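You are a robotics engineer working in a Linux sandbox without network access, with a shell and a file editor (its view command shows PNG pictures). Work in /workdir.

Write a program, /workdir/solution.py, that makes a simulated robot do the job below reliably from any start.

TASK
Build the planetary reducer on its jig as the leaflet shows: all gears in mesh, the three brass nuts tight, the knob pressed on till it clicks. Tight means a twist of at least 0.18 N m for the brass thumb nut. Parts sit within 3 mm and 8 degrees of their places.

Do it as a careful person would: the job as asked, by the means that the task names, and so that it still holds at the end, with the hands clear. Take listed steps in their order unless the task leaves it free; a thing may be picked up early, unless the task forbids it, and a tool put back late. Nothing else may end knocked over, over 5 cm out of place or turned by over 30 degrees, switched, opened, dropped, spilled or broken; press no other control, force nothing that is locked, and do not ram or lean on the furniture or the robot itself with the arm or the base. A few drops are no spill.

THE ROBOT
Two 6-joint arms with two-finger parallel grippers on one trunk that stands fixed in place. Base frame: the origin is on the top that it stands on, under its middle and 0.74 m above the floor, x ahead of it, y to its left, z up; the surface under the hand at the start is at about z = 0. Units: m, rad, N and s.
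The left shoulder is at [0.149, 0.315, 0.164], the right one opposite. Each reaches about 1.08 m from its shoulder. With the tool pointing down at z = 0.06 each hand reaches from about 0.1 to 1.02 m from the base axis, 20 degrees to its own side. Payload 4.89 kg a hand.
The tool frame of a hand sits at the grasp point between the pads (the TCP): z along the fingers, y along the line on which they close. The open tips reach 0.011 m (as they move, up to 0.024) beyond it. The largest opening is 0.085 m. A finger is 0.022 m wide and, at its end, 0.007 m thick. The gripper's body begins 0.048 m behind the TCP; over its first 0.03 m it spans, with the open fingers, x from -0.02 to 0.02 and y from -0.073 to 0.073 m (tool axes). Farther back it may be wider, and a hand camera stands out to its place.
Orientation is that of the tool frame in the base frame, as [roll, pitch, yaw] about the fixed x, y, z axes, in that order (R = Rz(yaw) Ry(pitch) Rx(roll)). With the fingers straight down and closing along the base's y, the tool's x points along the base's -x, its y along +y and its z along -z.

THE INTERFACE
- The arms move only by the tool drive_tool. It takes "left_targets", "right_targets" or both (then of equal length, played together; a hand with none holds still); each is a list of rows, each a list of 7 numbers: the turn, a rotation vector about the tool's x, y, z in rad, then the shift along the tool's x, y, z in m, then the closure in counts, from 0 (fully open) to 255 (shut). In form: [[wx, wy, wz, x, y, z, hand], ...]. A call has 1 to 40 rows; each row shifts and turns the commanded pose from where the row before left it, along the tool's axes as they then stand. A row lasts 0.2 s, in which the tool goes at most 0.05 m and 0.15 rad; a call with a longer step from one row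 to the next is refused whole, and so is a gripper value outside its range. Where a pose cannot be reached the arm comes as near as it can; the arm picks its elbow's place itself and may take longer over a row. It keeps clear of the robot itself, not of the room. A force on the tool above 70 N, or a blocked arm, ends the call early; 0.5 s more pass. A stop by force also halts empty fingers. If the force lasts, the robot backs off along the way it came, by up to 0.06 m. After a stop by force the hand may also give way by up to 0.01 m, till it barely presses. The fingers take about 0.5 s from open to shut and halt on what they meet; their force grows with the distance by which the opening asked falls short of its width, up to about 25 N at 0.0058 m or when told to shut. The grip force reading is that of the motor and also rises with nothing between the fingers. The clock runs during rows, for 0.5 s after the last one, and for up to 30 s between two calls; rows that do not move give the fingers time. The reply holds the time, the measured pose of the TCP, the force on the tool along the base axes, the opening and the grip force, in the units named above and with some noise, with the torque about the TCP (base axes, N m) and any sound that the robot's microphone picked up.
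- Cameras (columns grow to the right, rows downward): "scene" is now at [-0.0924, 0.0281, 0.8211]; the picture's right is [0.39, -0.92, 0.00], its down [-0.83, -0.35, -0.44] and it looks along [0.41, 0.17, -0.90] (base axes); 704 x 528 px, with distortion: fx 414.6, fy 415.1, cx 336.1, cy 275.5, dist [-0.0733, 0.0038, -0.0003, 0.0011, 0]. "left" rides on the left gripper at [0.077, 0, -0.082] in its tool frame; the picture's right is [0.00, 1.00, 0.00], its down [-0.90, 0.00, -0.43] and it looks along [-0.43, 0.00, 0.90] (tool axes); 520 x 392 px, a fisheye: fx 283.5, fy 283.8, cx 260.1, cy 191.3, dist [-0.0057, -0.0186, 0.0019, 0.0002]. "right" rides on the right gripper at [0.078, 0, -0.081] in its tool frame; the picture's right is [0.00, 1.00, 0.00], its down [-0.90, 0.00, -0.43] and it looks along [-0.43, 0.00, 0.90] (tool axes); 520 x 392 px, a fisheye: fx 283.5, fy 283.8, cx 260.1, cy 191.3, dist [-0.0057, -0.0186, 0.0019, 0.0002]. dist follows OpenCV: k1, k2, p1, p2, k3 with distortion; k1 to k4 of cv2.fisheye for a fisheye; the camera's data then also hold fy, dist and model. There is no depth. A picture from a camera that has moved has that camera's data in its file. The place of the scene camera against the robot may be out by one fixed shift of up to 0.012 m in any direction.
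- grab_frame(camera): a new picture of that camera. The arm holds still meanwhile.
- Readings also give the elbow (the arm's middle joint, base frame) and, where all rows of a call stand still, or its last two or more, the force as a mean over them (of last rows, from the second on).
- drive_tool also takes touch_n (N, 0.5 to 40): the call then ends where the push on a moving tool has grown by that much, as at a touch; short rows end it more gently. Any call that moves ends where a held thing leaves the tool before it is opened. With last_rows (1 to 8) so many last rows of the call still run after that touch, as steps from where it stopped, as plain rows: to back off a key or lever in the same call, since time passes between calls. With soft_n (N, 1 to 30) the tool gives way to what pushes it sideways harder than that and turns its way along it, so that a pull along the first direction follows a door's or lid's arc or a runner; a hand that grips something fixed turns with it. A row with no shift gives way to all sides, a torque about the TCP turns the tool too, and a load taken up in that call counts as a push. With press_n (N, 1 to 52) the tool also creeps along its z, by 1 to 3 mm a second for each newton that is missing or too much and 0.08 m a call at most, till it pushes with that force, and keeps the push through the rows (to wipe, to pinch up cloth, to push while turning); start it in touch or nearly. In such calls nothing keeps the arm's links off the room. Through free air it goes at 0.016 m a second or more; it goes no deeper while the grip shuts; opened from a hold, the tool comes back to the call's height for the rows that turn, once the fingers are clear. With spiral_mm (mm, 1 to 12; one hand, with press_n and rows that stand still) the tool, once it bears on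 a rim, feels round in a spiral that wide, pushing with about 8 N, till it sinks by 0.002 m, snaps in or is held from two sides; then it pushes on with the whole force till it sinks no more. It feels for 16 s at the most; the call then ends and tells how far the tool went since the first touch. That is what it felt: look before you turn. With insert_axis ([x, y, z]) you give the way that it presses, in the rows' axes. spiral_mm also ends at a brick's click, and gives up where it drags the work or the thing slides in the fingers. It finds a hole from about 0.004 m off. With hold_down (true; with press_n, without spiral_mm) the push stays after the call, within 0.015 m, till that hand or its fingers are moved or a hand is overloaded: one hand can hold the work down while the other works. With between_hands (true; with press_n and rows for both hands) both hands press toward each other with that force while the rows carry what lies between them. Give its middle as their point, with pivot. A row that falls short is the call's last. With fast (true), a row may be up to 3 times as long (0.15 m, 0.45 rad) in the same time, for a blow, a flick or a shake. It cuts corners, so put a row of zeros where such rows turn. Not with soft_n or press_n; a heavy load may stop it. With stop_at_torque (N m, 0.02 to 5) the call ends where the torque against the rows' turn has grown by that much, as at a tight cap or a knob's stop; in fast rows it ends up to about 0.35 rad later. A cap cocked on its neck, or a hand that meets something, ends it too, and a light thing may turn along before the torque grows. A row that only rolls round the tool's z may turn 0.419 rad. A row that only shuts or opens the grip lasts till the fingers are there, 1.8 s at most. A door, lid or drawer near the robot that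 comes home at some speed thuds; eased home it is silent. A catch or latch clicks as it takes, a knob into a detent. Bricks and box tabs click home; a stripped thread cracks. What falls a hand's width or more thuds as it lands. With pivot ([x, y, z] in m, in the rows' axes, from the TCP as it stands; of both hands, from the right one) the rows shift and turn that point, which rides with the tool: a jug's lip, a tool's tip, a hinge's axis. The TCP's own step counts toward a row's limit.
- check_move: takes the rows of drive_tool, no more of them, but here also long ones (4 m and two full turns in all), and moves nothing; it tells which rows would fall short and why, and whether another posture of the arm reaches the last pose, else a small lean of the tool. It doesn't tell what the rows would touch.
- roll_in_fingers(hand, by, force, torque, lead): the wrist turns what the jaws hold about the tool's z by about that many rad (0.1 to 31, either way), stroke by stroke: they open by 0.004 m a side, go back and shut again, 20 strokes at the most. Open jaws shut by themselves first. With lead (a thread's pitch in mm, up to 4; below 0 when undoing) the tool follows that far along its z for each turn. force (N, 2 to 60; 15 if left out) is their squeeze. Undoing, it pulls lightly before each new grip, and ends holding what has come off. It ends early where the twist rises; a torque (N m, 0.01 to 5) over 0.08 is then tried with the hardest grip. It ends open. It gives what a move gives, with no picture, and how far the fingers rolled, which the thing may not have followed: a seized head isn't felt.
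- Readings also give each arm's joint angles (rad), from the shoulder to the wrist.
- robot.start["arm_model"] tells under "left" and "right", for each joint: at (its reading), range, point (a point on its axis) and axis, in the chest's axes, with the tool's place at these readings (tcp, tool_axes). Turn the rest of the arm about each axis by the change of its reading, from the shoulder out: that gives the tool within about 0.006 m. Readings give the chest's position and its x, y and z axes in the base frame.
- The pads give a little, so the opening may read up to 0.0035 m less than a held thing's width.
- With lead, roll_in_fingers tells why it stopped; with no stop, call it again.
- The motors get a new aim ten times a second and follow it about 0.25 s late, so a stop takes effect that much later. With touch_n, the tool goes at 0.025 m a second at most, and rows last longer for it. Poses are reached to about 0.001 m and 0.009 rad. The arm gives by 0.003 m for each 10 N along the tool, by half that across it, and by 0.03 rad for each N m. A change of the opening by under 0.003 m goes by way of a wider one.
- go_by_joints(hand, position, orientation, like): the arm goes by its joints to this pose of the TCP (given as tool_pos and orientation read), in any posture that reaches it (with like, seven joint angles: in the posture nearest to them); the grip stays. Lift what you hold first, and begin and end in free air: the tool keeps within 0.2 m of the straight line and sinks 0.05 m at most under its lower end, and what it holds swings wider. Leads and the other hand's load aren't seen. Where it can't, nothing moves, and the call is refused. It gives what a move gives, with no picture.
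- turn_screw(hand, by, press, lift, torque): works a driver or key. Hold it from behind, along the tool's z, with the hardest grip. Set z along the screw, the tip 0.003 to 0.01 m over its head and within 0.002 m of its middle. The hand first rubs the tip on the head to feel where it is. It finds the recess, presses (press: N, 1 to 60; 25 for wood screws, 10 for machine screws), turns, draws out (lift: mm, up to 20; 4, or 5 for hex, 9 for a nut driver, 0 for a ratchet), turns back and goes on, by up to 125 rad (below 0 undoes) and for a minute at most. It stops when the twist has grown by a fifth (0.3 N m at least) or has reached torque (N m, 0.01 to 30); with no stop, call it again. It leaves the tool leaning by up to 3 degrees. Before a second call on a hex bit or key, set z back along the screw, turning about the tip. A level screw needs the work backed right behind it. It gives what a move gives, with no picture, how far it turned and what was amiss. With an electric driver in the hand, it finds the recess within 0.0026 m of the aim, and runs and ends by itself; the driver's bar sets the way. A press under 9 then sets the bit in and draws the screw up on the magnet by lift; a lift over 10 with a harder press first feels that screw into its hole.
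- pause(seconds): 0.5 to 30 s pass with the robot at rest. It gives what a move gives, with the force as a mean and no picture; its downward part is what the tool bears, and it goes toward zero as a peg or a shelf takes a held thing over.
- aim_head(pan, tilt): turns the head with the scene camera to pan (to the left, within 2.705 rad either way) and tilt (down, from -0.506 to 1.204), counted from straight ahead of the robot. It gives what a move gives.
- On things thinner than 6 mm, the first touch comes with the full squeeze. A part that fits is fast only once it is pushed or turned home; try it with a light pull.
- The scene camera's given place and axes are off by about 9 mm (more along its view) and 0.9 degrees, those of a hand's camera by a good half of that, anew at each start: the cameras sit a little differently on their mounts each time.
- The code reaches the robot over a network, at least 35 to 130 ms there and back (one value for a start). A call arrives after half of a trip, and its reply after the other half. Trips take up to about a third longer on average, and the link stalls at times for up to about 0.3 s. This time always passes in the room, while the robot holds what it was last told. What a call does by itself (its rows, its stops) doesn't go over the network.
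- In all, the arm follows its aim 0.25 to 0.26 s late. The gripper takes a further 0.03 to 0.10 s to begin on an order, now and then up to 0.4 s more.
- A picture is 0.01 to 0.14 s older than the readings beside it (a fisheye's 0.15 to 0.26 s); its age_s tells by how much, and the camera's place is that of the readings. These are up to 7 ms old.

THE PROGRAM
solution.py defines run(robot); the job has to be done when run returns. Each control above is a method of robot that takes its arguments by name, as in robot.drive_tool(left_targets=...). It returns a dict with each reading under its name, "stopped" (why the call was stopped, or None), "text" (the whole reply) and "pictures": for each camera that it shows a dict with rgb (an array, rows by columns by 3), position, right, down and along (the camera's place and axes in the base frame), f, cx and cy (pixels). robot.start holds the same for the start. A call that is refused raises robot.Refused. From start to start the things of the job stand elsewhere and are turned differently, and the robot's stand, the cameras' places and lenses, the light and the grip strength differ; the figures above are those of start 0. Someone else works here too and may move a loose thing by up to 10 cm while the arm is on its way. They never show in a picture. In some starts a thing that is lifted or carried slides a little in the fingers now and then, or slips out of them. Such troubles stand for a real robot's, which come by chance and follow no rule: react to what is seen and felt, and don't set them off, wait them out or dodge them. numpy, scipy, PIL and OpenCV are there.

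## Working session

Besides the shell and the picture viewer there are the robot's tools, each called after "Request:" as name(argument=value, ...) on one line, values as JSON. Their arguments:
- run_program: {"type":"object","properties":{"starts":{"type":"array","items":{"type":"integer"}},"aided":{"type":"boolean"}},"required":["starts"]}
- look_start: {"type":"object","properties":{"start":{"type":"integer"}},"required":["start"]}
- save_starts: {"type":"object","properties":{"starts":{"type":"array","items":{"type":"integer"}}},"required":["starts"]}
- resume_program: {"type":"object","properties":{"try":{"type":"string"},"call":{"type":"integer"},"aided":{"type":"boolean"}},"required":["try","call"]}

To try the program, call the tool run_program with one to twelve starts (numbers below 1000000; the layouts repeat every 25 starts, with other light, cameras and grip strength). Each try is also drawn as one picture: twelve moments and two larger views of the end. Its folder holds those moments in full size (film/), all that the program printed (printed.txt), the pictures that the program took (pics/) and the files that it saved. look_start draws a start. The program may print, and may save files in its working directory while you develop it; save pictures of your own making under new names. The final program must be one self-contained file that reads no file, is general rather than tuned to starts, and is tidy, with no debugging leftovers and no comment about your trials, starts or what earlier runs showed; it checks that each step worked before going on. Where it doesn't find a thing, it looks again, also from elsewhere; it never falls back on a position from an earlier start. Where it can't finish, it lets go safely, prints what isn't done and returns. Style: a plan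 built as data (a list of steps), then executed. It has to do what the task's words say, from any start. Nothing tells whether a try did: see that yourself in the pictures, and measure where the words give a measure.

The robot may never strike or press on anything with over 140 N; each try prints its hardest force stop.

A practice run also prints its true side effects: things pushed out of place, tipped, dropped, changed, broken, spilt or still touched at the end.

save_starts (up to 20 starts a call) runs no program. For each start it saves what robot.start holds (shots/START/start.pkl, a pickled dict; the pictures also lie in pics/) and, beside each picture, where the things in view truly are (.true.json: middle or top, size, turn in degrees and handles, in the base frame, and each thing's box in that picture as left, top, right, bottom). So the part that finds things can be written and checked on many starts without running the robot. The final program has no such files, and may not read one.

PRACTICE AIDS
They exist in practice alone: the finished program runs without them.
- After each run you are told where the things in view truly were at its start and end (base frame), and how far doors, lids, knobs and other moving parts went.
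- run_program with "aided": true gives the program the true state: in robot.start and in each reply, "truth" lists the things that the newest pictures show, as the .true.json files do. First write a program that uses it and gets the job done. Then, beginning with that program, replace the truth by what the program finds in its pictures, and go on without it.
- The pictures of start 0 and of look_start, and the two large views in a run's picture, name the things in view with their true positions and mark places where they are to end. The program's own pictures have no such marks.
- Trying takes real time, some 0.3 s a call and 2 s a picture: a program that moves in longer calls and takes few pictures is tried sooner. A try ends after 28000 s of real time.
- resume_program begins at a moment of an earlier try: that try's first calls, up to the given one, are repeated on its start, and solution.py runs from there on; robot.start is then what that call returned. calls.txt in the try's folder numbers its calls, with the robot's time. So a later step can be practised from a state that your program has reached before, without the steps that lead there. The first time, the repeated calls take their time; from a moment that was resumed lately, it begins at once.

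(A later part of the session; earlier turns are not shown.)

View /workdir/v/m1.png

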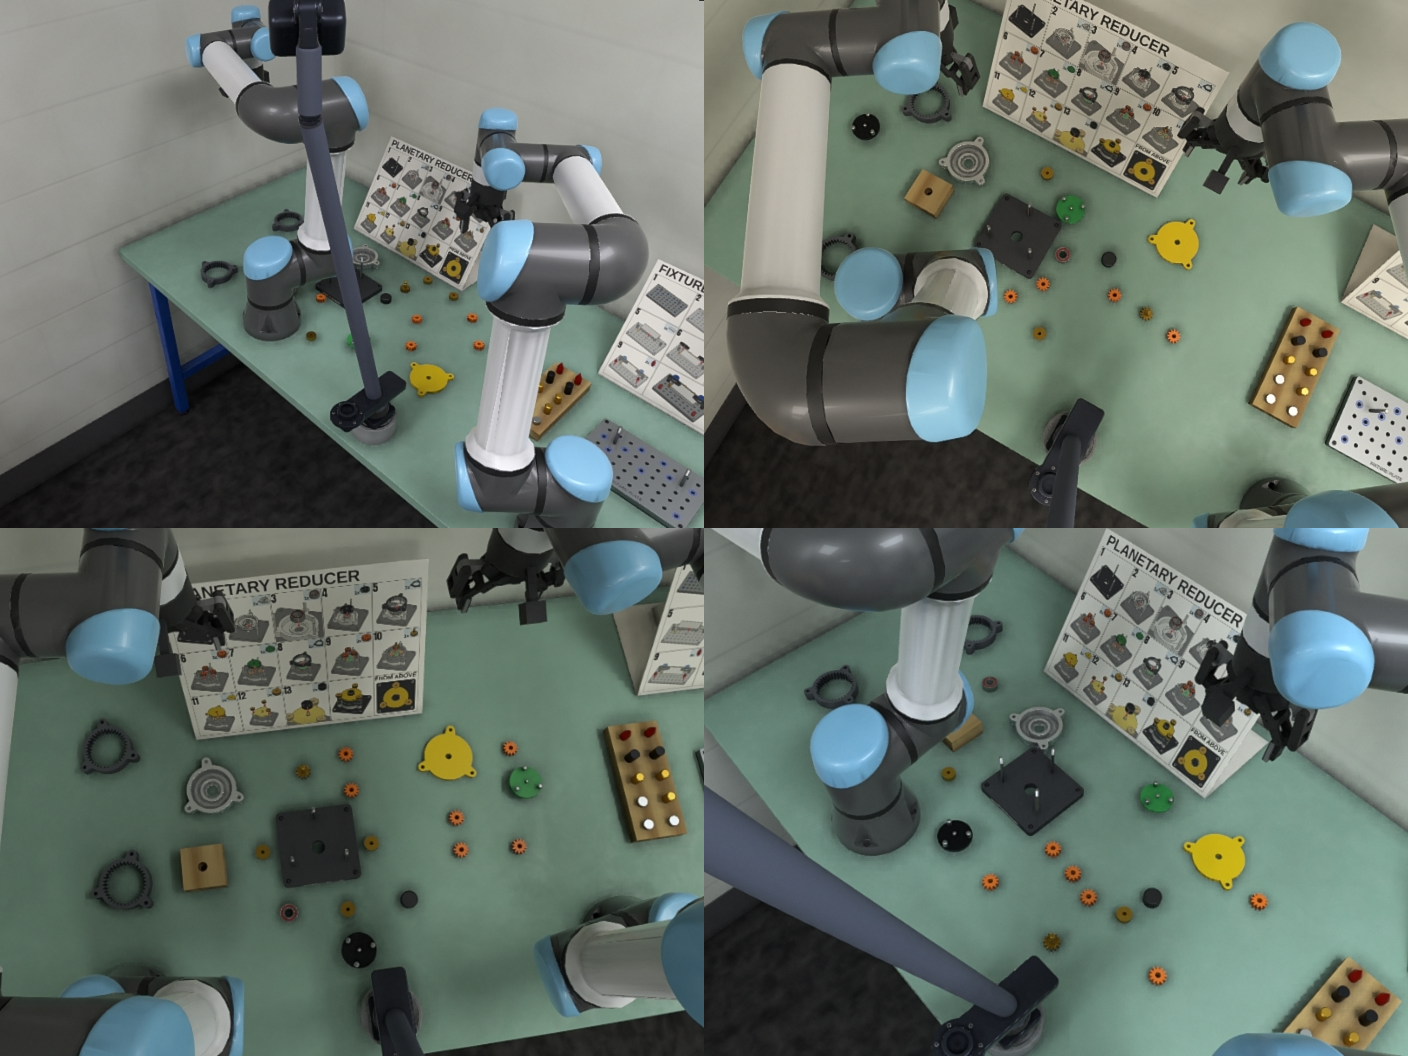

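View /workdir/v/m2.png

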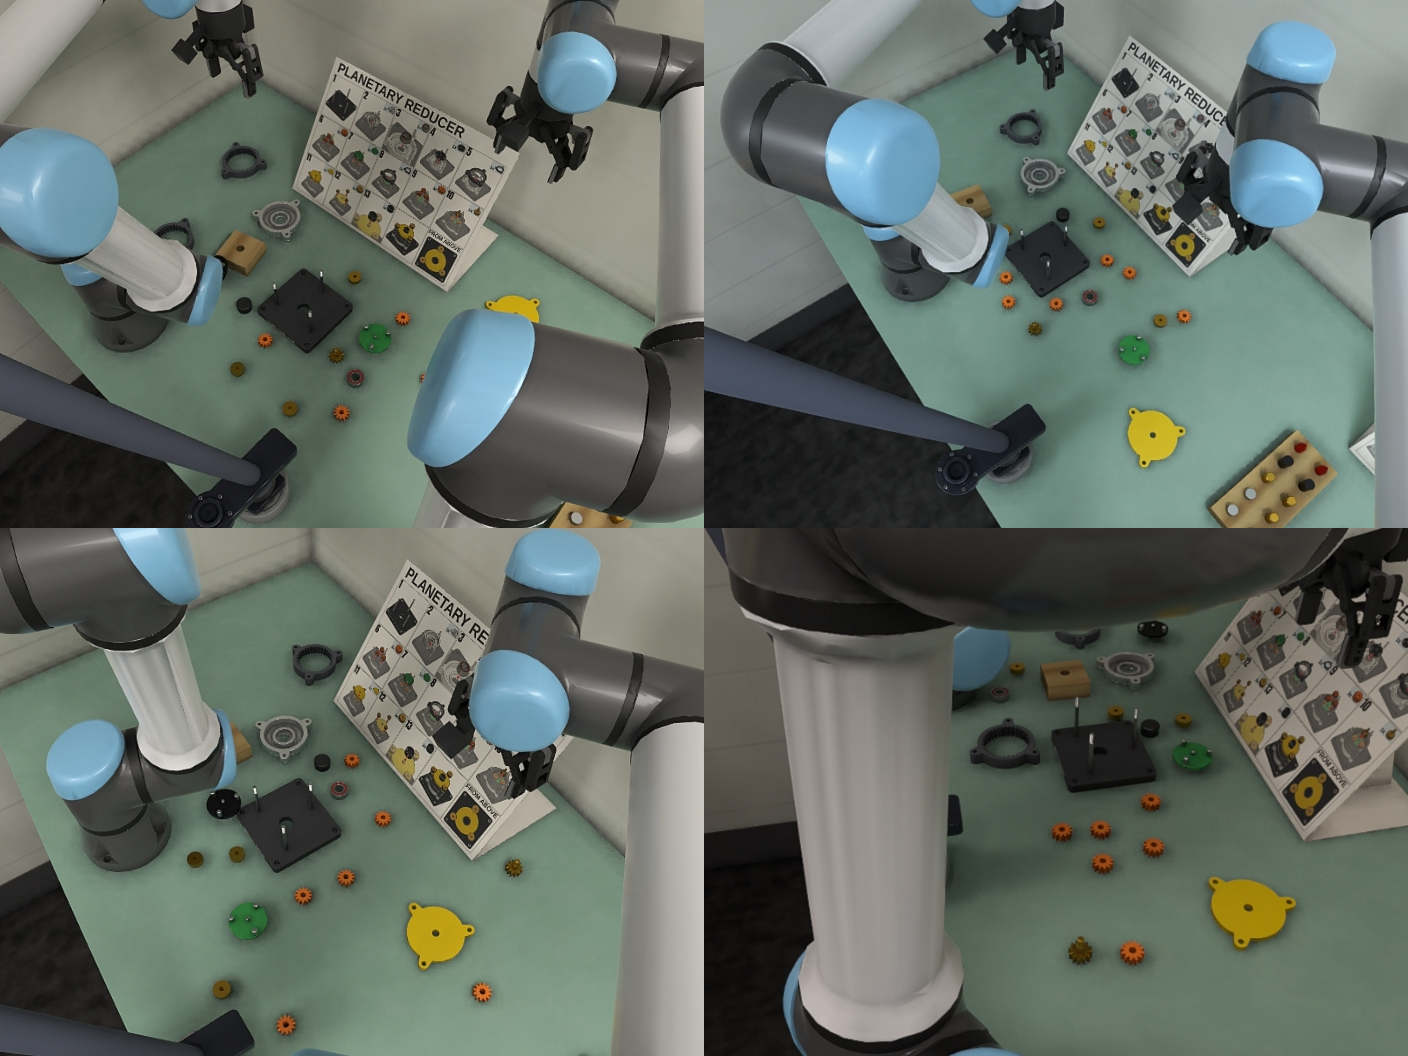

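```bash
cd /workdir; mkdir -p dev; cat > dev/cam.py <<'E'
import numpy as np, cv2, json
from PIL import Image
def load(path):
    p=json.load(open(path.replace('.png','.json')))
    p['rgb']=np.array(Image.open(path).convert('RGB'))
    return p
def axes(p): return np.array([p['right'],p['down'],p['along']],float)
def K(p): return np.array([[p['f'],0,p['cx']],[0,p.get('fy',p['f']),p['cy']],[0,0,1.]])
def rays(p,uv):
    uv=np.asarray(uv,float).reshape(-1,1,2)
    if p['model']=='fisheye': n=cv2.fisheye.undistortPoints(uv,K(p),np.array(p['dist'],float))
    else: n=cv2.undistortPoints(uv,K(p),np.array(p['dist'],float))
    n=n.reshape(-1,2); d=np.c_[n,np.ones(len(n))]@axes(p)
    return d/np.linalg.norm(d,axis=1)[:,None]
def onplane(p,uv,z):
    d=rays(p,uv); o=np.array(p['position'])
    return o+d*((z-o[2])/d[:,2])[:,None]
def project(p,P):
    P=np.asarray(P,float); sh=P.shape[:-1]
    c=(P.reshape(-1,3)-np.array(p['position']))@axes(p).T
    if p['model']=='fisheye':
        r=np.hypot(c[:,0],c[:,1])+1e-12; t=np.arctan2(r,c[:,2]); k=p['dist']
        td=t*(1+k[0]*t**2+k[1]*t**4+k[2]*t**6+k[3]*t**8)
        uv=np.c_[p['f']*td*c[:,0]/r+p['cx'],p['fy']*td*c[:,1]/r+p['cy']]
    else:
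        uv=cv2.projectPoints(c,np.zeros(3),np.zeros(3),K(p),np.array(p['dist'],float))[0].reshape(-1,2)
    return uv.reshape(sh+(2,))
def tri(obs):
    A=np.zeros((3,3));b=np.zeros(3)
    for p,uv in obs:
        d=rays(p,uv)[0];M=np.eye(3)-np.outer(d,d);A+=M;b+=M@np.array(p['position'])
    return np.linalg.solve(A,b)
E
cd dev; python3 -c "
from cam import *
p=load('../shots/0/pics/000_scene.png'); r=load('../shots/0/pics/000_right.png')
print(onplane(p,[[293,167],[453,220]],0))
print(onplane(p,[[340,270]],0.012))
print(onplane(r,[[216,208],[452,208]],0))
p1=load('../shots/1/pics/000_scene.png')
print(onplane(p1,[[251,183]],0))
for z in (0.15,0.2,0.25): print(onplane(p,[[311,40]],z), onplane(p1,[[236,59]],z))
"
```

```text
[[ 0.52349456  0.40421143  0.        ]
 [ 0.52415488 -0.01617933  0.        ]]
[[0.29150931 0.17891986 0.012     ]]
[[ 0.52270233 -0.01568072  0.        ]
 [ 0.52896995  0.42189051  0.        ]]
[[0.53659577 0.37681983 0.        ]]
[[0.81540901 0.47766256 0.15      ]] [[0.75856684 0.39675889 0.15      ]]
[[0.74777312 0.44416811 0.2       ]] [[0.72550823 0.38859457 0.2       ]]
[[0.68013722 0.41067365 0.25      ]] [[0.69244962 0.38043026 0.25      ]]
```

```bash
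cd /workdir; cat > dev/base.py <<'E'
import numpy as np, cv2, pickle
from scipy.spatial.transform import Rotation as Rot

def down(yaw=0.0):
    return Rot.from_euler('z',yaw).as_matrix()@np.diag([-1.,1.,-1.])

class Arm:
    def __init__(s,robot,hand):
        s.robot,s.hand=robot,hand; s.grip=0; s.take(robot.start)
    def take(s,r):
        s.r=r
        s.p=np.array(r[s.hand+'_tool_pos'],float); s.R=Rot.from_euler('xyz',r[s.hand+'_orientation']).as_matrix()
        return r
    def rows(s,way,step=0.04,turn=0.14):
        p,R=s.p,s.R; rows=[]
        for q,Q in way:
            q=np.array(q,float); Q=R if Q is None else Q
            w=Rot.from_matrix(R.T@Q).as_rotvec()
            n=max(1,int(np.ceil(max(np.linalg.norm(q-p)/step,np.linalg.norm(w)/turn))))
            d=(q-p)/n
            for i in range(n):
                rows.append([*map(float,w/n),*map(float,R.T@d),s.grip]); R=R@Rot.from_rotvec(w/n).as_matrix()
            p=q
        return rows
    def drive(s,rows,**k):
        for i in range(0,len(rows),40):
            r=s.take(s.robot.drive_tool(**{s.hand+'_targets':rows[i:i+40]},**k))
            if r['stopped']: print('STOP',r['stopped']); break
        return r
    def go(s,p,R=None,step=0.04,**k):
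        r=s.drive(s.rows([(p,R)],step),**k)
        print(s.hand,'go',np.round(p,4),'err',np.round((s.p-p)*1000,2), None if R is None else np.round(Rot.from_matrix(R.T@s.R).as_rotvec(),4))
        return r
    def pic(s):
        return s.robot.grab_frame(camera=s.hand)['pictures'][s.hand]
E
cat > dev/e1.py <<'E'
def run(robot):
    L=Arm(robot,'left'); Rr=Arm(robot,'right')
    a=np.radians(32)
    R=Rot.from_euler('y',-a).as_matrix()@down()
    n=np.array([-0.85,0,0.53]); up=np.array([0.53,0,0.85])
    r=None
    for v in (0.24,0.16,0.08):
        for y in (0.07,0.2,0.33):
            c=np.array([0.524,y,0])+up*v+n*0.17
            p=c-R@np.array([0.078,0,-0.081])
            r=Rr.go(p,R)
            Rr.pic()
    print(r['text']); print(r.keys(), r['pictures'].keys())
    Rr.go([0.35,0.15,0.2],down())
    for p in ([0.33,0.18,0.16],[0.33,0.18,0.10],[0.30,0.18,0.10],[0.33,0.15,0.10],[0.32,0.078,0.06],[0.42,0.049,0.05],[0.45,0.115,0.05],[0.35,0.0,0.15],[0.2,-0.136,0.15],[0.2,-0.136,0.06],[0.2,-0.136,0.2],[0.55,-0.158,0.2],[0.55,-0.158,0.06],[0.45,-0.2,0.3]):
        Rr.go(p,down()); Rr.pic()
    for p in ([0.47,0.564,0.06],[0.45,0.38,0.06],[0.34,0.38,0.09],[0.33,0.29,0.07],[0.34,0.38,0.2],[0.34,0.56,0.3]):
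        L.go(p,down()); L.pic()
    robot.grab_frame(camera='scene')
E
cat dev/base.py dev/e1.py > solution.py
```

```text
(no output)
```

Request:
run_program(starts=[0], aided=true)

```text
start 0: the program ran to its end; ended at 46 s after 60 calls; force stops 0; side effects: none; picture: runs/002_start0/film.png
truly, at the start (base frame, m): bearing housing middle [0.434, 0.38, 0.009], turned -76.0 degrees; ball bearing middle [0.188, 0.396, 0.007], turned 28.0 degrees; output carrier middle [0.298, 0.29, 0.019], turned -25.0 degrees; middle carrier middle [0.163, -0.136, 0.015], turned -59.0 degrees; sun gear middle [0.282, 0.078, 0.017], turned -20.0 degrees; reducer cover middle [0.518, -0.158, 0.004], turned 139.0 degrees; ring gear middle [0.446, 0.564, 0.01], turned 44.0 degrees; planet gear middle [0.333, -0.105, 0.006], turned 145.0 degrees; planet gear middle [0.103, 0.082, 0.006], turned -35.0 degrees; planet gear middle [0.147, 0.211, 0.006], turned 115.0 degrees; ring gear middle [0.206, 0.562, 0.01], turned -107.0 degrees; planet gear middle [0.199, 0.33, 0.006], turned 167.0 degrees; planet gear middle [0.402, 0.246, 0.006], turned 135.0 degrees; planet gear middle [0.395, 0.049, 0.006], turned -8.0 degrees; input knob middle [0.134, 0.142, 0.009], turned 52.0 degrees; brass thumb nut middle [0.431, 0.115, 0.008], turned 163.0 degrees
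truly, at the end (base frame, m): bearing housing middle [0.434, 0.38, 0.009], turned -76.0 degrees; ball bearing middle [0.188, 0.396, 0.007], turned 28.0 degrees; output carrier middle [0.298, 0.29, 0.019], turned -25.0 degrees; middle carrier middle [0.163, -0.136, 0.015], turned -59.0 degrees; sun gear middle [0.282, 0.078, 0.017], turned -20.0 degrees; reducer cover middle [0.461, -0.231, 0.004], turned 137.0 degrees; ring gear middle [0.446, 0.564, 0.01], turned 44.0 degrees; planet gear middle [0.333, -0.105, 0.006], turned 145.0 degrees; planet gear middle [0.103, 0.082, 0.006], turned -35.0 degrees; planet gear middle [0.147, 0.211, 0.006], turned 115.0 degrees; ring gear middle [0.206, 0.562, 0.01], turned -107.0 degrees; planet gear middle [0.199, 0.33, 0.006], turned 167.0 degrees; planet gear middle [0.402, 0.246, 0.006], turned 135.0 degrees; planet gear middle [0.395, 0.049, 0.006], turned -8.0 degrees; input knob middle [0.134, 0.142, 0.009], turned 52.0 degrees; brass thumb nut middle [0.431, 0.115, 0.008], turned 163.0 degrees
rientation: [-3.138, 0.56, -3.138]
right_wrist_force: [0.1, 0.2, 0.3]
right_wrist_torque: [0.01, 0.0, 0.0]
right_grip_width: 0.0855
right_grip_force: 0.0
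right_joint angles: [0.981, 0.941, 0.0, 0.916, 2.192, 2.028, 0.899]
right_elbow: [0.2467, -0.1312, 0.4145]
right joints allow a turn about the tool's z of: [2.094, -3.84]
chest position: [0.0, 0.0001, 0.164]
chest axes: [[1.0, 0.0001, 0.0], [-0.0001, 1.0, 0.0], [0.0, 0.0, 1.0]]
head pan, tilt: [0.394, 1.114]
dict_keys(['stopped', 'text', 'time', 'left_tool_pos', 'left_orientation', 'left_wrist_force', 'left_wrist_torque', 'left_grip_width', 'left_grip_force', 'left_joint angles', 'left_elbow', 'right_tool_pos', 'right_orientation', 'right_wrist_force', 'right_wrist_torque', 'right_grip_width', 'right_grip_force', 'right_joint angles', 'right_elbow', "right joints allow a turn about the tool's z of", 'chest position', 'chest axes', 'head pan, tilt', 'truth', 'pictures']) dict_keys([])
right go [0.35 0.15 0.2 ] err [-1.1 -1.6 -1. ] [-0.0106 -0.007   0.0036]
right go [0.33 0.18 0.16] err [-0.5 -1.3 -1.8] [0.0066 0.005  0.0026]
right go [0.33 0.18 0.1 ] err [2.4 1.7 0.8] [-0.0036  0.003  -0.0066]
right go [0.3  0.18 0.1 ] err [-0.5  0.6  2.8] [ 0.0036 -0.003   0.0036]
right go [0.33 0.15 0.1 ] err [-0.1  0.1 -2.5] [0.0006 0.002  0.0016]
right go [0.32  0.078 0.06 ] err [-0.2 -1.6  0.7] [-0.0036  0.002   0.0016]
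right go [0.42  0.049 0.05 ] err [-0.3  3.8  0.4] [ 0.0016  0.003  -0.0016]
right go [0.45  0.115 0.05 ] err [ 0.8 -2.  -1.4] [ 0.0066 -0.002  -0.0046]
right go [0.35 0.   0.15] err [-2.6  0.8 -1.3] [-0.0086 -0.005   0.0016]
right go [ 0.2   -0.136  0.15 ] err [-1.5 -3.2  0.2] [-0.0046 -0.005   0.0016]
right go [ 0.2   -0.136  0.06 ] err [ 0.5 -2.1  0.4] [0.0056 0.009  0.0026]
right go [ 0.2   -0.136  0.2  ] err [-0.3  1.9 -0.1] [ 0.0004 -0.005  -0.0036]
right go [ 0.55  -0.158  0.2  ] err [ 1.9  3.8 -1.4] [ 0.0036  0.009  -0.0036]
right go [ 0.55  -0.158  0.06 ] err [ 2.2  0.  -1.1] [-0.0036 -0.005   0.0036]
right go [ 0.45 -0.2   0.3 ] err [-2.7 -0.8  0.8] [-0.0016 -0.003   0.0036]
left go [0.47  0.564 0.06 ] err [ 0.6 -0.6  1.4] [ 0.0006  0.002  -0.0006]
left go [0.45 0.38 0.06] err [-0.7  0.3 -0.7] [-0.0016  0.     -0.0006]
left go [0.34 0.38 0.09] err [-1.2 -1.4 -0.3] [ 0.0004 -0.005  -0.0006]
left go [0.33 0.29 0.07] err [ 1.  -0.4 -1.7] [-0.0046 -0.      0.0004]
left go [0.34 0.38 0.2 ] err [ 2.1  2.2 -0.3] [0.0066 0.004  0.0004]
left go [0.34 0.56 0.3 ] err [1.4 1.2 0.6] [0.0056 0.001  0.0016]
```

```bash
cd /workdir; ls runs/002_start0 runs/002_start0/pics | head -100 | tr '\n' ' '; head -c 2500 runs/002_start0/printed.txt; head -5 runs/002_start0/calls.txt
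```

```text
runs/002_start0: calls.txt film film.png pics printed.txt solution.py  runs/002_start0/pics: 000_left.json 000_left.png 000_right.json 000_right.png 000_scene.json 000_scene.png 002_right.json 002_right.png 004_right.json 004_right.png 006_right.json 006_right.png 009_right.json 009_right.png 011_right.json 011_right.png 013_right.json 013_right.png 015_right.json 015_right.png 018_right.json 018_right.png 020_right.json 020_right.png 024_right.json 024_right.png 026_right.json 026_right.png 028_right.json 028_right.png 030_right.json 030_right.png 033_right.json 033_right.png 035_right.json 035_right.png 037_right.json 037_right.png 039_right.json 039_right.png 042_right.json 042_right.png 044_right.json 044_right.png 046_right.json 046_right.png 049_right.json 049_right.png 051_right.json 051_right.png 053_right.json 053_right.png 056_left.json 056_left.png 058_left.json 058_left.png 060_left.json 060_left.png 062_left.json 062_left.png 065_left.json 065_left.png 067_left.json 067_left.png 068_scene.json 068_scene.png right go [0.6158 0.07   0.2667] err [ 2.03  0.5  -0.84] [0.0003 0.0085 0.0031]
right go [0.6158 0.2    0.2667] err [-0.57  0.4   1.56] [ 0.0059 -0.0065  0.0005]
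right go [0.6158 0.33   0.2667] err [-1.27  0.5   0.46] [-0.003   0.0005 -0.0022]
right go [0.5734 0.07   0.1987] err [-0.47 -1.5  -2.54] [-0.0064  0.0005 -0.0013]
right go [0.5734 0.2    0.1987] err [ 1.43  0.6  -1.64] [0.0074 0.0005 0.0013]
right go [0.5734 0.33   0.1987] err [ 0.73 -1.4   2.36] [-0.0018 -0.0005 -0.0003]
right go [0.531  0.07   0.1307] err [-2.27  0.    1.76] [-0.0074 -0.0015 -0.0014]
right go [0.531  0.2    0.1307] err [ 0.83  1.5  -1.44] [ 0.0057 -0.0015 -0.0013]
right go [0.531  0.33   0.1307] err [-0.37  0.6   0.96] [ 0.0017 -0.0015 -0.003 ]
time: 14.9
left_tool_pos: [0.4365, 0.5626, 0.3722]
left_orientation: [-3.141, 0.0, -3.141]
left_wrist_force: [-0.4, 0.7, -0.5]
left_wrist_torque: [0.03, -0.01, -0.03]
left_grip_width: 0.0855
left_grip_force: 0.1
left_joint angles: [-0.702, -0.264, 0.0, 1.731, 1.47, 1.571, -0.702]
left_elbow: [-0.0201, 0.3434, 0.5756]
right_tool_pos: [0.5306, 0.3306, 0.1317]
right_orientation: [-3.138, 0.56, -3.138]
right_wrist_force: [0.1, 0.2, 0.3]
right_wrist_torque: [0.01, 0.0, 0.0]
right_grip_width: 0.0855
right_grip_force: 0.0
right_joint angles: [0.981, 0.941, 0.0, 0.916, 2.192, 2.028, 0.899]
right_elbow: [0.2467, -0.1312, 0.4145]
right joints allow a turn about the tool's z of: [2.094, -3.84]
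chest position: [0.0, 0.0001, 0.164]
chest axes: [[1.0, 0.0001, 0.0], [-0.0001, 1.0, 0.0], [0.0, 0.0, 1.0]]
head pan, tilt: [0.394, 1.114]
dict_keys(['stopped', 'text', 'time', 'left_tool_pos', 'left_orientation', 'left_wrist_force', 'left_wrist_torque', 'left_grip_width', 'left_grip_force', 'left_joint angles', 'left_elbow', 'right_tool_pos', 'right_orientation', 'right_wrist_force', 'right_wrist_torque', 'right_grip_width', 'right_grip_force', 'right_joint angles', 'right_elbow', "right joints allow a turn about the tool's z of", 'chest position', 'chest axes', 'head pan, tilt', 'truth', 'pictures']) dict_keys([])
right go [0.35 0.15 0.2 ] err [-1.1 -1.6 -1. ] [-0.0106 -0.007   0.0036]
right go [0.33 0.18 0.16] err [-0.5 -1.3 -1.8] [0.0066 0.005  0.0026]
right go [0.33 0.18 0.1 ] err [2.4 1.7 0.8] [-0.0036  0.003  -0.0066]
right go [0.3  0.18 0.1 ] err [-0.5  0.6  2.8] [ 0.0036 -0.003   0.0036]
right go [0.33 0.15 0.1 ] err [-0.1  0.1 -2.5] [0.0006 0.002  0.0016]
right go [0.32  0.078 0.06 ] err [-0.2 -1.6  0.7] [-0.0036  0.002   0.0016]
right go [0.42  0.041 1.8 s drive_tool
2 1.8 s grab_frame
3 3.2 s drive_tool
4 3.3 s grab_frame
5 4.7 s drive_tool
```

```bash
cd /workdir/dev; python3 - <<'E'
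from cam import *
import glob
fs=sorted(glob.glob('../runs/002_start0/pics/0*_right.png'))[1:10]
ps=[load(f) for f in fs]
up=np.array([0.53,0,0.85]); 
res=0.0003
v,y=np.meshgrid(np.arange(0.30,-0.01,-res),np.arange(0.42,-0.03,-res),indexing='ij')
P=np.array([0.524,0,0])+v[...,None]*up+y[...,None]*np.array([0,1,0])
best=np.full(v.shape,1e9); out=np.zeros(v.shape+(3,),np.uint8)
for p in ps:
    uv=project(p,P).astype(np.float32)
    im=cv2.remap(p['rgb'],uv[...,0],uv[...,1],cv2.INTER_CUBIC)
    d=np.hypot(uv[...,0]-260,(uv[...,1]-150)*1.2)
    m=d<best; best[m]=d[m]; out[m]=im[m]
Image.fromarray(out).save('../v/leaf.png'); print(out.shape)
E
```

```text
(1034, 1500, 3)
```

View /workdir/v/leaf.png

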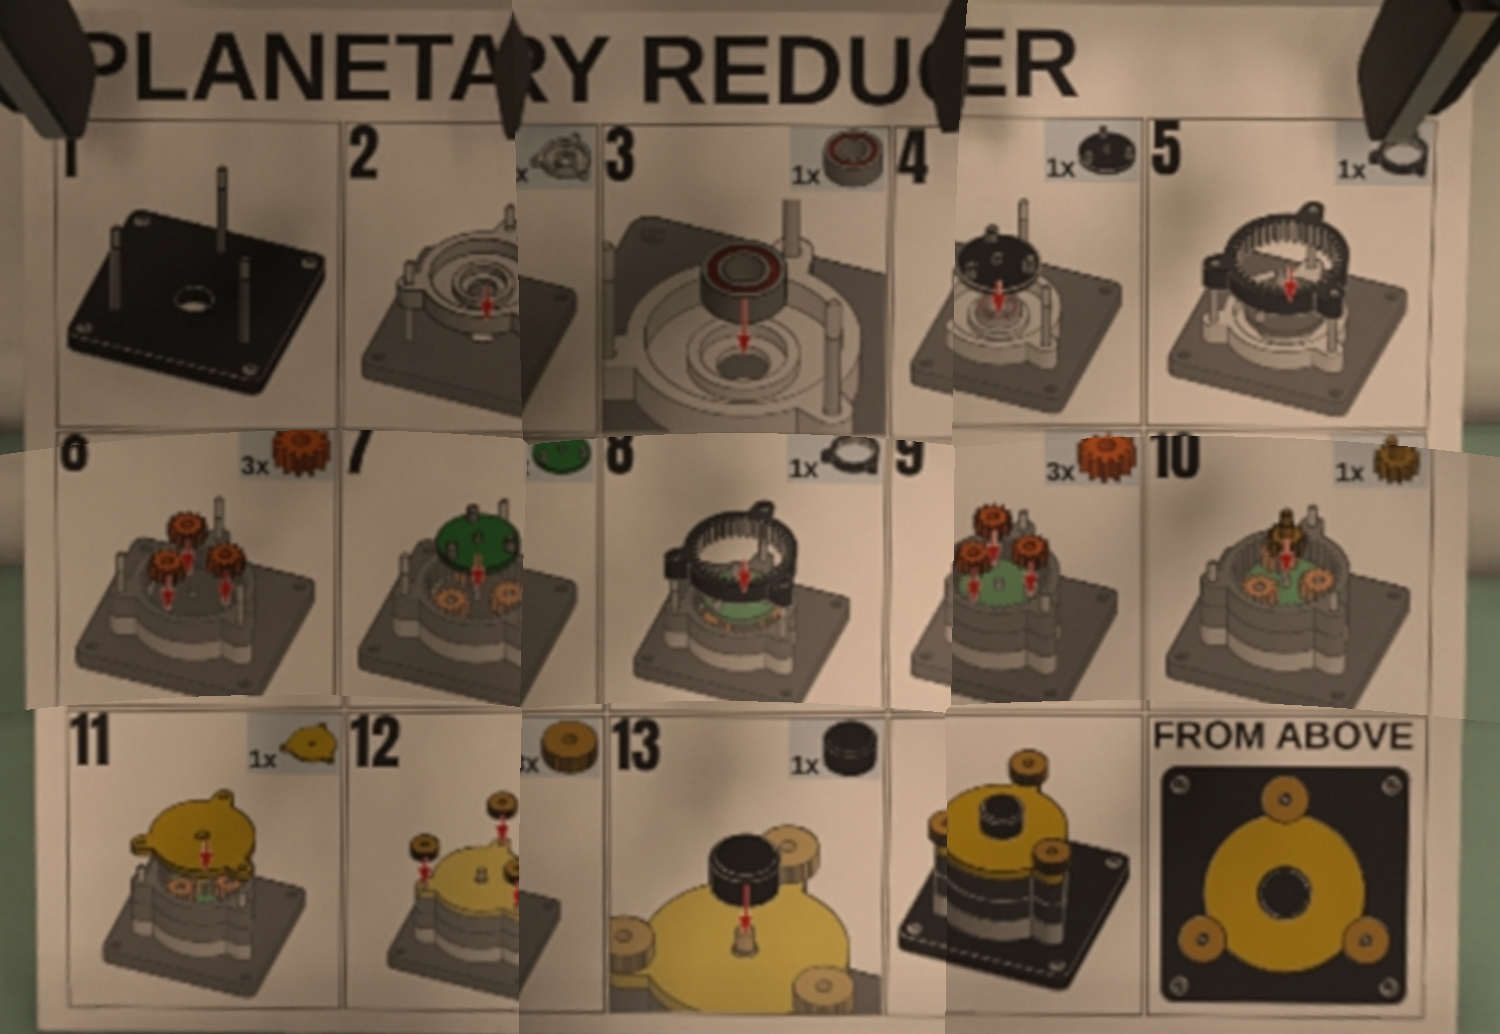

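```bash
cd /workdir/dev; cat > mont.py <<'E'
import sys
from PIL import Image, ImageDraw
def mont(files,out,cols=3,crop=None,scale=1,rot=False):
    ims=[]
    for f in files:
        im=Image.open(f).convert('RGB') if isinstance(f,str) else Image.fromarray(f)
        if crop: im=im.crop(crop)
        if scale!=1: im=im.resize((int(im.width*scale),int(im.height*scale)),Image.BICUBIC)
        if isinstance(f,str): ImageDraw.Draw(im).text((3,3),f.split('/')[-1][:-4],fill=(255,255,0))
        ims.append(im)
    w=max(i.width for i in ims);h=max(i.height for i in ims)
    W=Image.new('RGB',(w*cols,h*((len(ims)+cols-1)//cols)))
    for j,im in enumerate(ims): W.paste(im,((j%cols)*w,(j//cols)*h))
    W.save(out)
E
python3 -c "
from mont import *
d='../runs/002_start0/pics/'
mont([d+f'{n}.png' for n in ['026_right','028_right','033_right','035_right','037_right','044_right','056_left','058_left','060_left']],'../v/a.png')
"
```

```text
(no output)
```

View /workdir/v/a.png

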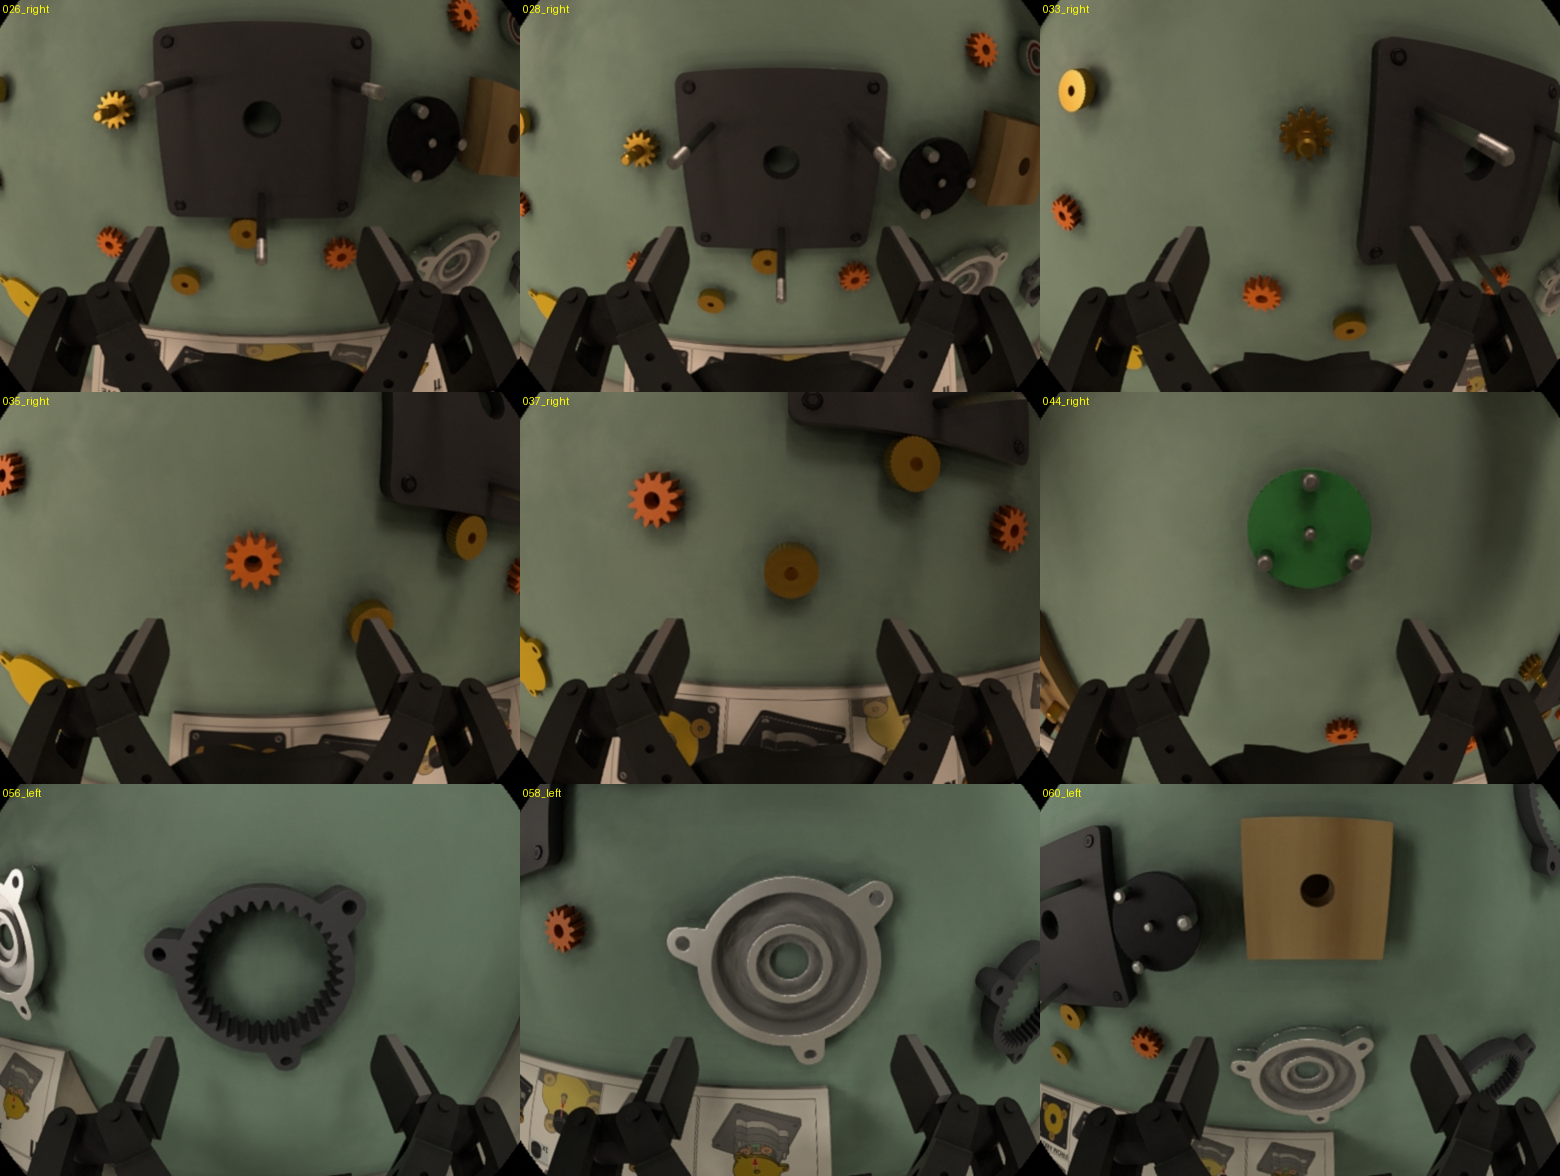

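```bash
cd /workdir; cat > dev/e2.py <<'E'
def run(robot):
    import time
    L=Arm(robot,'left'); A=Arm(robot,'right')
    def show(t,r,h='right'): print(t,r['time'],r[h+'_tool_pos'],r[h+'_orientation'],r[h+'_wrist_force'],r[h+'_wrist_torque'],r[h+'_grip_width'],r[h+'_grip_force'])
    r=A.go([0.35,0.0,0.12],down()); show('go',r)
    for i in range(3): show('pause',A.take(robot.pause(seconds=0.5)))
    for d in ([0.0005,0,0],[0.0005,0,0],[-0.0005,0,0],[-0.0005,0,0],[0,0.0002,0],[0,0.0002,0],[0,-0.0002,0],[0,-0.0002,0],[0,0,0.001],[0,0,-0.001],[0.005,0,0],[-0.005,0,0],[0,0.005,0],[0,-0.005,0]):
        show(str(d),A.drive([[0,0,0,*d,0]]))
        show('  still',A.drive([[0,0,0,0,0,0,0]]*3))
    for w in ([0,0,0.01],[0,0,-0.01],[0.005,0,0],[-0.005,0,0],[0,0.005,0],[0,-0.005,0]):
        show(str(w),A.drive([[*w,0,0,0,0]]))
    for g in (50,100,150,200,230,255,200,100,0):
        show('grip %d'%g,A.drive([[0,0,0,0,0,0,g]]))
        if g in (150,255): A.pic()
    def view(A,c,yaw,tilt,dist):
        R=down(yaw)@Rot.from_euler('y',tilt).as_matrix()
        along=R@np.array([-0.43,0,0.903])
        p=np.array(c)-along*dist-R@np.array([0.078,0,-0.081])
        A.go(p,R); A.take(robot.pause(seconds=0.5)); A.pic()
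    for yaw in (0,0.8,1.6,-0.8,-1.6):
        for tilt,dist in ((0,0.25),(0.44,0.25)):
            view(A,[0.33,0.05,0],yaw,tilt,dist)
    A.go([0.35,0.0,0.2],down())
    for yaw in (0,1.2,-1.2):
        view(A,[0.29,0.19,0.03],yaw,0,0.19)
        view(A,[0.29,0.19,0.03],yaw,0.44,0.17)
    A.go([0.35,-0.1,0.25],down())
    for yaw in (0,0.8,1.6,-0.8,-1.6):
        for tilt,dist in ((0,0.25),(0.44,0.25)):
            view(L,[0.35,0.33,0],yaw,tilt,dist)
    L.go([0.4,0.4,0.2],down())
    for c in ([0.434,0.38,0.017],[0.446,0.564,0.019],[0.298,0.29,0.03]):
        for yaw,tilt in ((0,0.44),(0,0),(-1.2,0),(0.0,-0.2)):
            view(L,c,yaw,tilt,0.15 if c[0]>0.3 else 0.17)
        L.go(L.p+[0,0,0.08],down())
E
cat dev/base.py dev/e2.py > solution.py
```

```text
(no output)
```

Request:
run_program(starts=[0])

```text
start 0: the program ran to its end; ended at 172 s after 169 calls; force stops 0; side effects: none; picture: runs/003_start0/film.png
truly, at the start (base frame, m): bearing housing middle [0.434, 0.38, 0.009], turned -76.0 degrees; ball bearing middle [0.188, 0.396, 0.007], turned 28.0 degrees; output carrier middle [0.298, 0.29, 0.019], turned -25.0 degrees; middle carrier middle [0.163, -0.136, 0.015], turned -59.0 degrees; sun gear middle [0.282, 0.078, 0.017], turned -20.0 degrees; reducer cover middle [0.518, -0.158, 0.004], turned 139.0 degrees; ring gear middle [0.446, 0.564, 0.01], turned 44.0 degrees; planet gear middle [0.333, -0.105, 0.006], turned 145.0 degrees; planet gear middle [0.103, 0.082, 0.006], turned -35.0 degrees; planet gear middle [0.147, 0.211, 0.006], turned 115.0 degrees; ring gear middle [0.206, 0.562, 0.01], turned -107.0 degrees; planet gear middle [0.199, 0.33, 0.006], turned 167.0 degrees; planet gear middle [0.402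, 0.246, 0.006], turned 135.0 degrees; planet gear middle [0.395, 0.049, 0.006], turned -8.0 degrees; input knob middle [0.134, 0.142, 0.009], turned 52.0 degrees; brass thumb nut middle [0.431, 0.115, 0.008], turned 163.0 degrees
truly, at the end (base frame, m): bearing housing middle [0.434, 0.38, 0.009], turned -76.0 degrees; ball bearing middle [0.188, 0.396, 0.007], turned 28.0 degrees; output carrier middle [0.298, 0.29, 0.019], turned -25.0 degrees; middle carrier middle [0.163, -0.136, 0.015], turned -59.0 degrees; sun gear middle [0.282, 0.078, 0.017], turned -20.0 degrees; reducer cover middle [0.518, -0.158, 0.004], turned 139.0 degrees; ring gear middle [0.516, 0.564, 0.01], turned 43.0 degrees; planet gear middle [0.333, -0.105, 0.006], turned 145.0 degrees; planet gear middle [0.103, 0.082, 0.006], turned -35.0 degrees; planet gear middle [0.147, 0.211, 0.006], turned 115.0 degrees; ring gear middle [0.206, 0.562, 0.01], turned -107.0 degrees; planet gear middle [0.199, 0.33, 0.006], turned 167.0 degrees; planet gear middle [0.402, 0.246, 0.006], turned 135.0 degrees; planet gear middle [0.395, 0.049, 0.006], turned -8.0 degrees; input knob middle [0.134, 0.142, 0.009], turned 52.0 degrees; brass thumb nut middle [0.431, 0.115, 0.008], turned 163.0 degrees
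0.58] [-0.0002 -0.004  -0.0005]
right go [0.2887 0.1866 0.1206] err [-0.76  0.15  0.53] [-0.0036  0.     -0.0066]
right go [0.3028 0.2229 0.0935] err [0.4  0.88 0.88] [-0.0025 -0.      0.004 ]
right go [0.2887 0.1934 0.1206] err [-1.16 -0.15  0.53] [-0.0016  0.009   0.0006]
right go [0.3028 0.1571 0.0935] err [-0.6   0.92  2.18] [0.0001 0.003  0.0032]
right go [ 0.35 -0.1   0.25] err [ 2.2  0.8 -2.8] [ 0.0016 -0.003  -0.0066]
left go [0.3205 0.33   0.1448] err [-2.7   1.   -2.55] [-0.0036 -0.      0.0006]
left go [0.385  0.33   0.1435] err [ 2.74 -1.6   0.57] [-0.0013 -0.002  -0.0005]
left go [0.3294 0.3088 0.1448] err [-0.55 -0.14  1.15] [-0.0036  0.003  -0.0026]
left go [0.3744 0.3551 0.1435] err [ 0.84 -0.38  0.37] [0.0002 0.002  0.0004]
left go [0.3509 0.3005 0.1448] err [ 0.04 -0.11  0.15] [ 0.0046 -0.     -0.0006]
left go [0.349  0.3649 0.1435] err [-0.58  0.55 -2.33] [-0.0025  0.005  -0.0023]
left go [0.3294 0.3512 0.1448] err [0.75 0.74 2.45] [-0.0056  0.005   0.0026]
left go [0.3744 0.3049 0.1435] err [-1.26 -1.22  1.07] [-0.0004  0.003  -0.0004]
left go [0.3509 0.3595 0.1448] err [ 0.74  0.81 -2.25] [-0.0016 -0.003  -0.0014]
left go [0.349  0.2951 0.1435] err [ 0.22 -1.65  1.47] [-0.0018  0.005   0.0005]
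left go [0.4 0.4 0.2] err [-2.2 -0.9 -0.8] [ 0.0016 -0.003   0.0016]
left go [0.4694 0.38   0.0605] err [ 2.99  0.9  -1.11] [-0.0023  0.005   0.0014]
left go [0.4475 0.38   0.0714] err [-0.2  -0.7   1.35] [ 0.0036 -0.002  -0.0006]
left go [0.4389 0.3674 0.0714] err [-0.69  2.18  0.05] [0.0016 0.     0.0046]
left go [0.4364 0.38   0.073 ] err [ 0.39 -0.4  -0.35] [-0.0017  0.001  -0.0055]
left go [0.4368 0.3796 0.1526] err [-2.  -0.3  0.9] [-0.0016 -0.004  -0.0026]
left go [0.4814 0.564  0.0625] err [-0.81 -1.8  -4.81] [0.0001 0.007  0.0032]
left go [0.4595 0.564  0.0734] err [3.   1.   2.75] [-0.0036  0.002  -0.0036]
left go [0.4509 0.5514 0.0734] err [-1.79  1.28  0.85] [-0.0006 -0.005   0.0006]
left go [0.4484 0.564  0.075 ] err [ 0.89 -0.6   0.65] [-0.0009 -0.006   0.0035]
left go [0.4492 0.5634 0.1555] err [-0.1 -2.3  0.9] [-0.0036 -0.003  -0.0006]
left go [0.3333 0.29   0.0935] err [-1.52  2.5   0.18] [-0.0108  0.005   0.0006]
left go [0.3029 0.29   0.1025] err [ 2.4  -0.7  -0.01] [ 0.0016 -0.002  -0.0056]
left go [0.2998 0.2854 0.1025] err [-1.28  0.47 -0.41] [ 0.0036 -0.002   0.0076]
left go [0.2884 0.29   0.102 ] err [ 0.5   0.   -1.04] [ 0.0025 -0.006  -0.0055]
left go [0.2889 0.2897 0.1814] err [-2.4  0.5  2.7] [-0.0036 -0.003   0.0006]
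```

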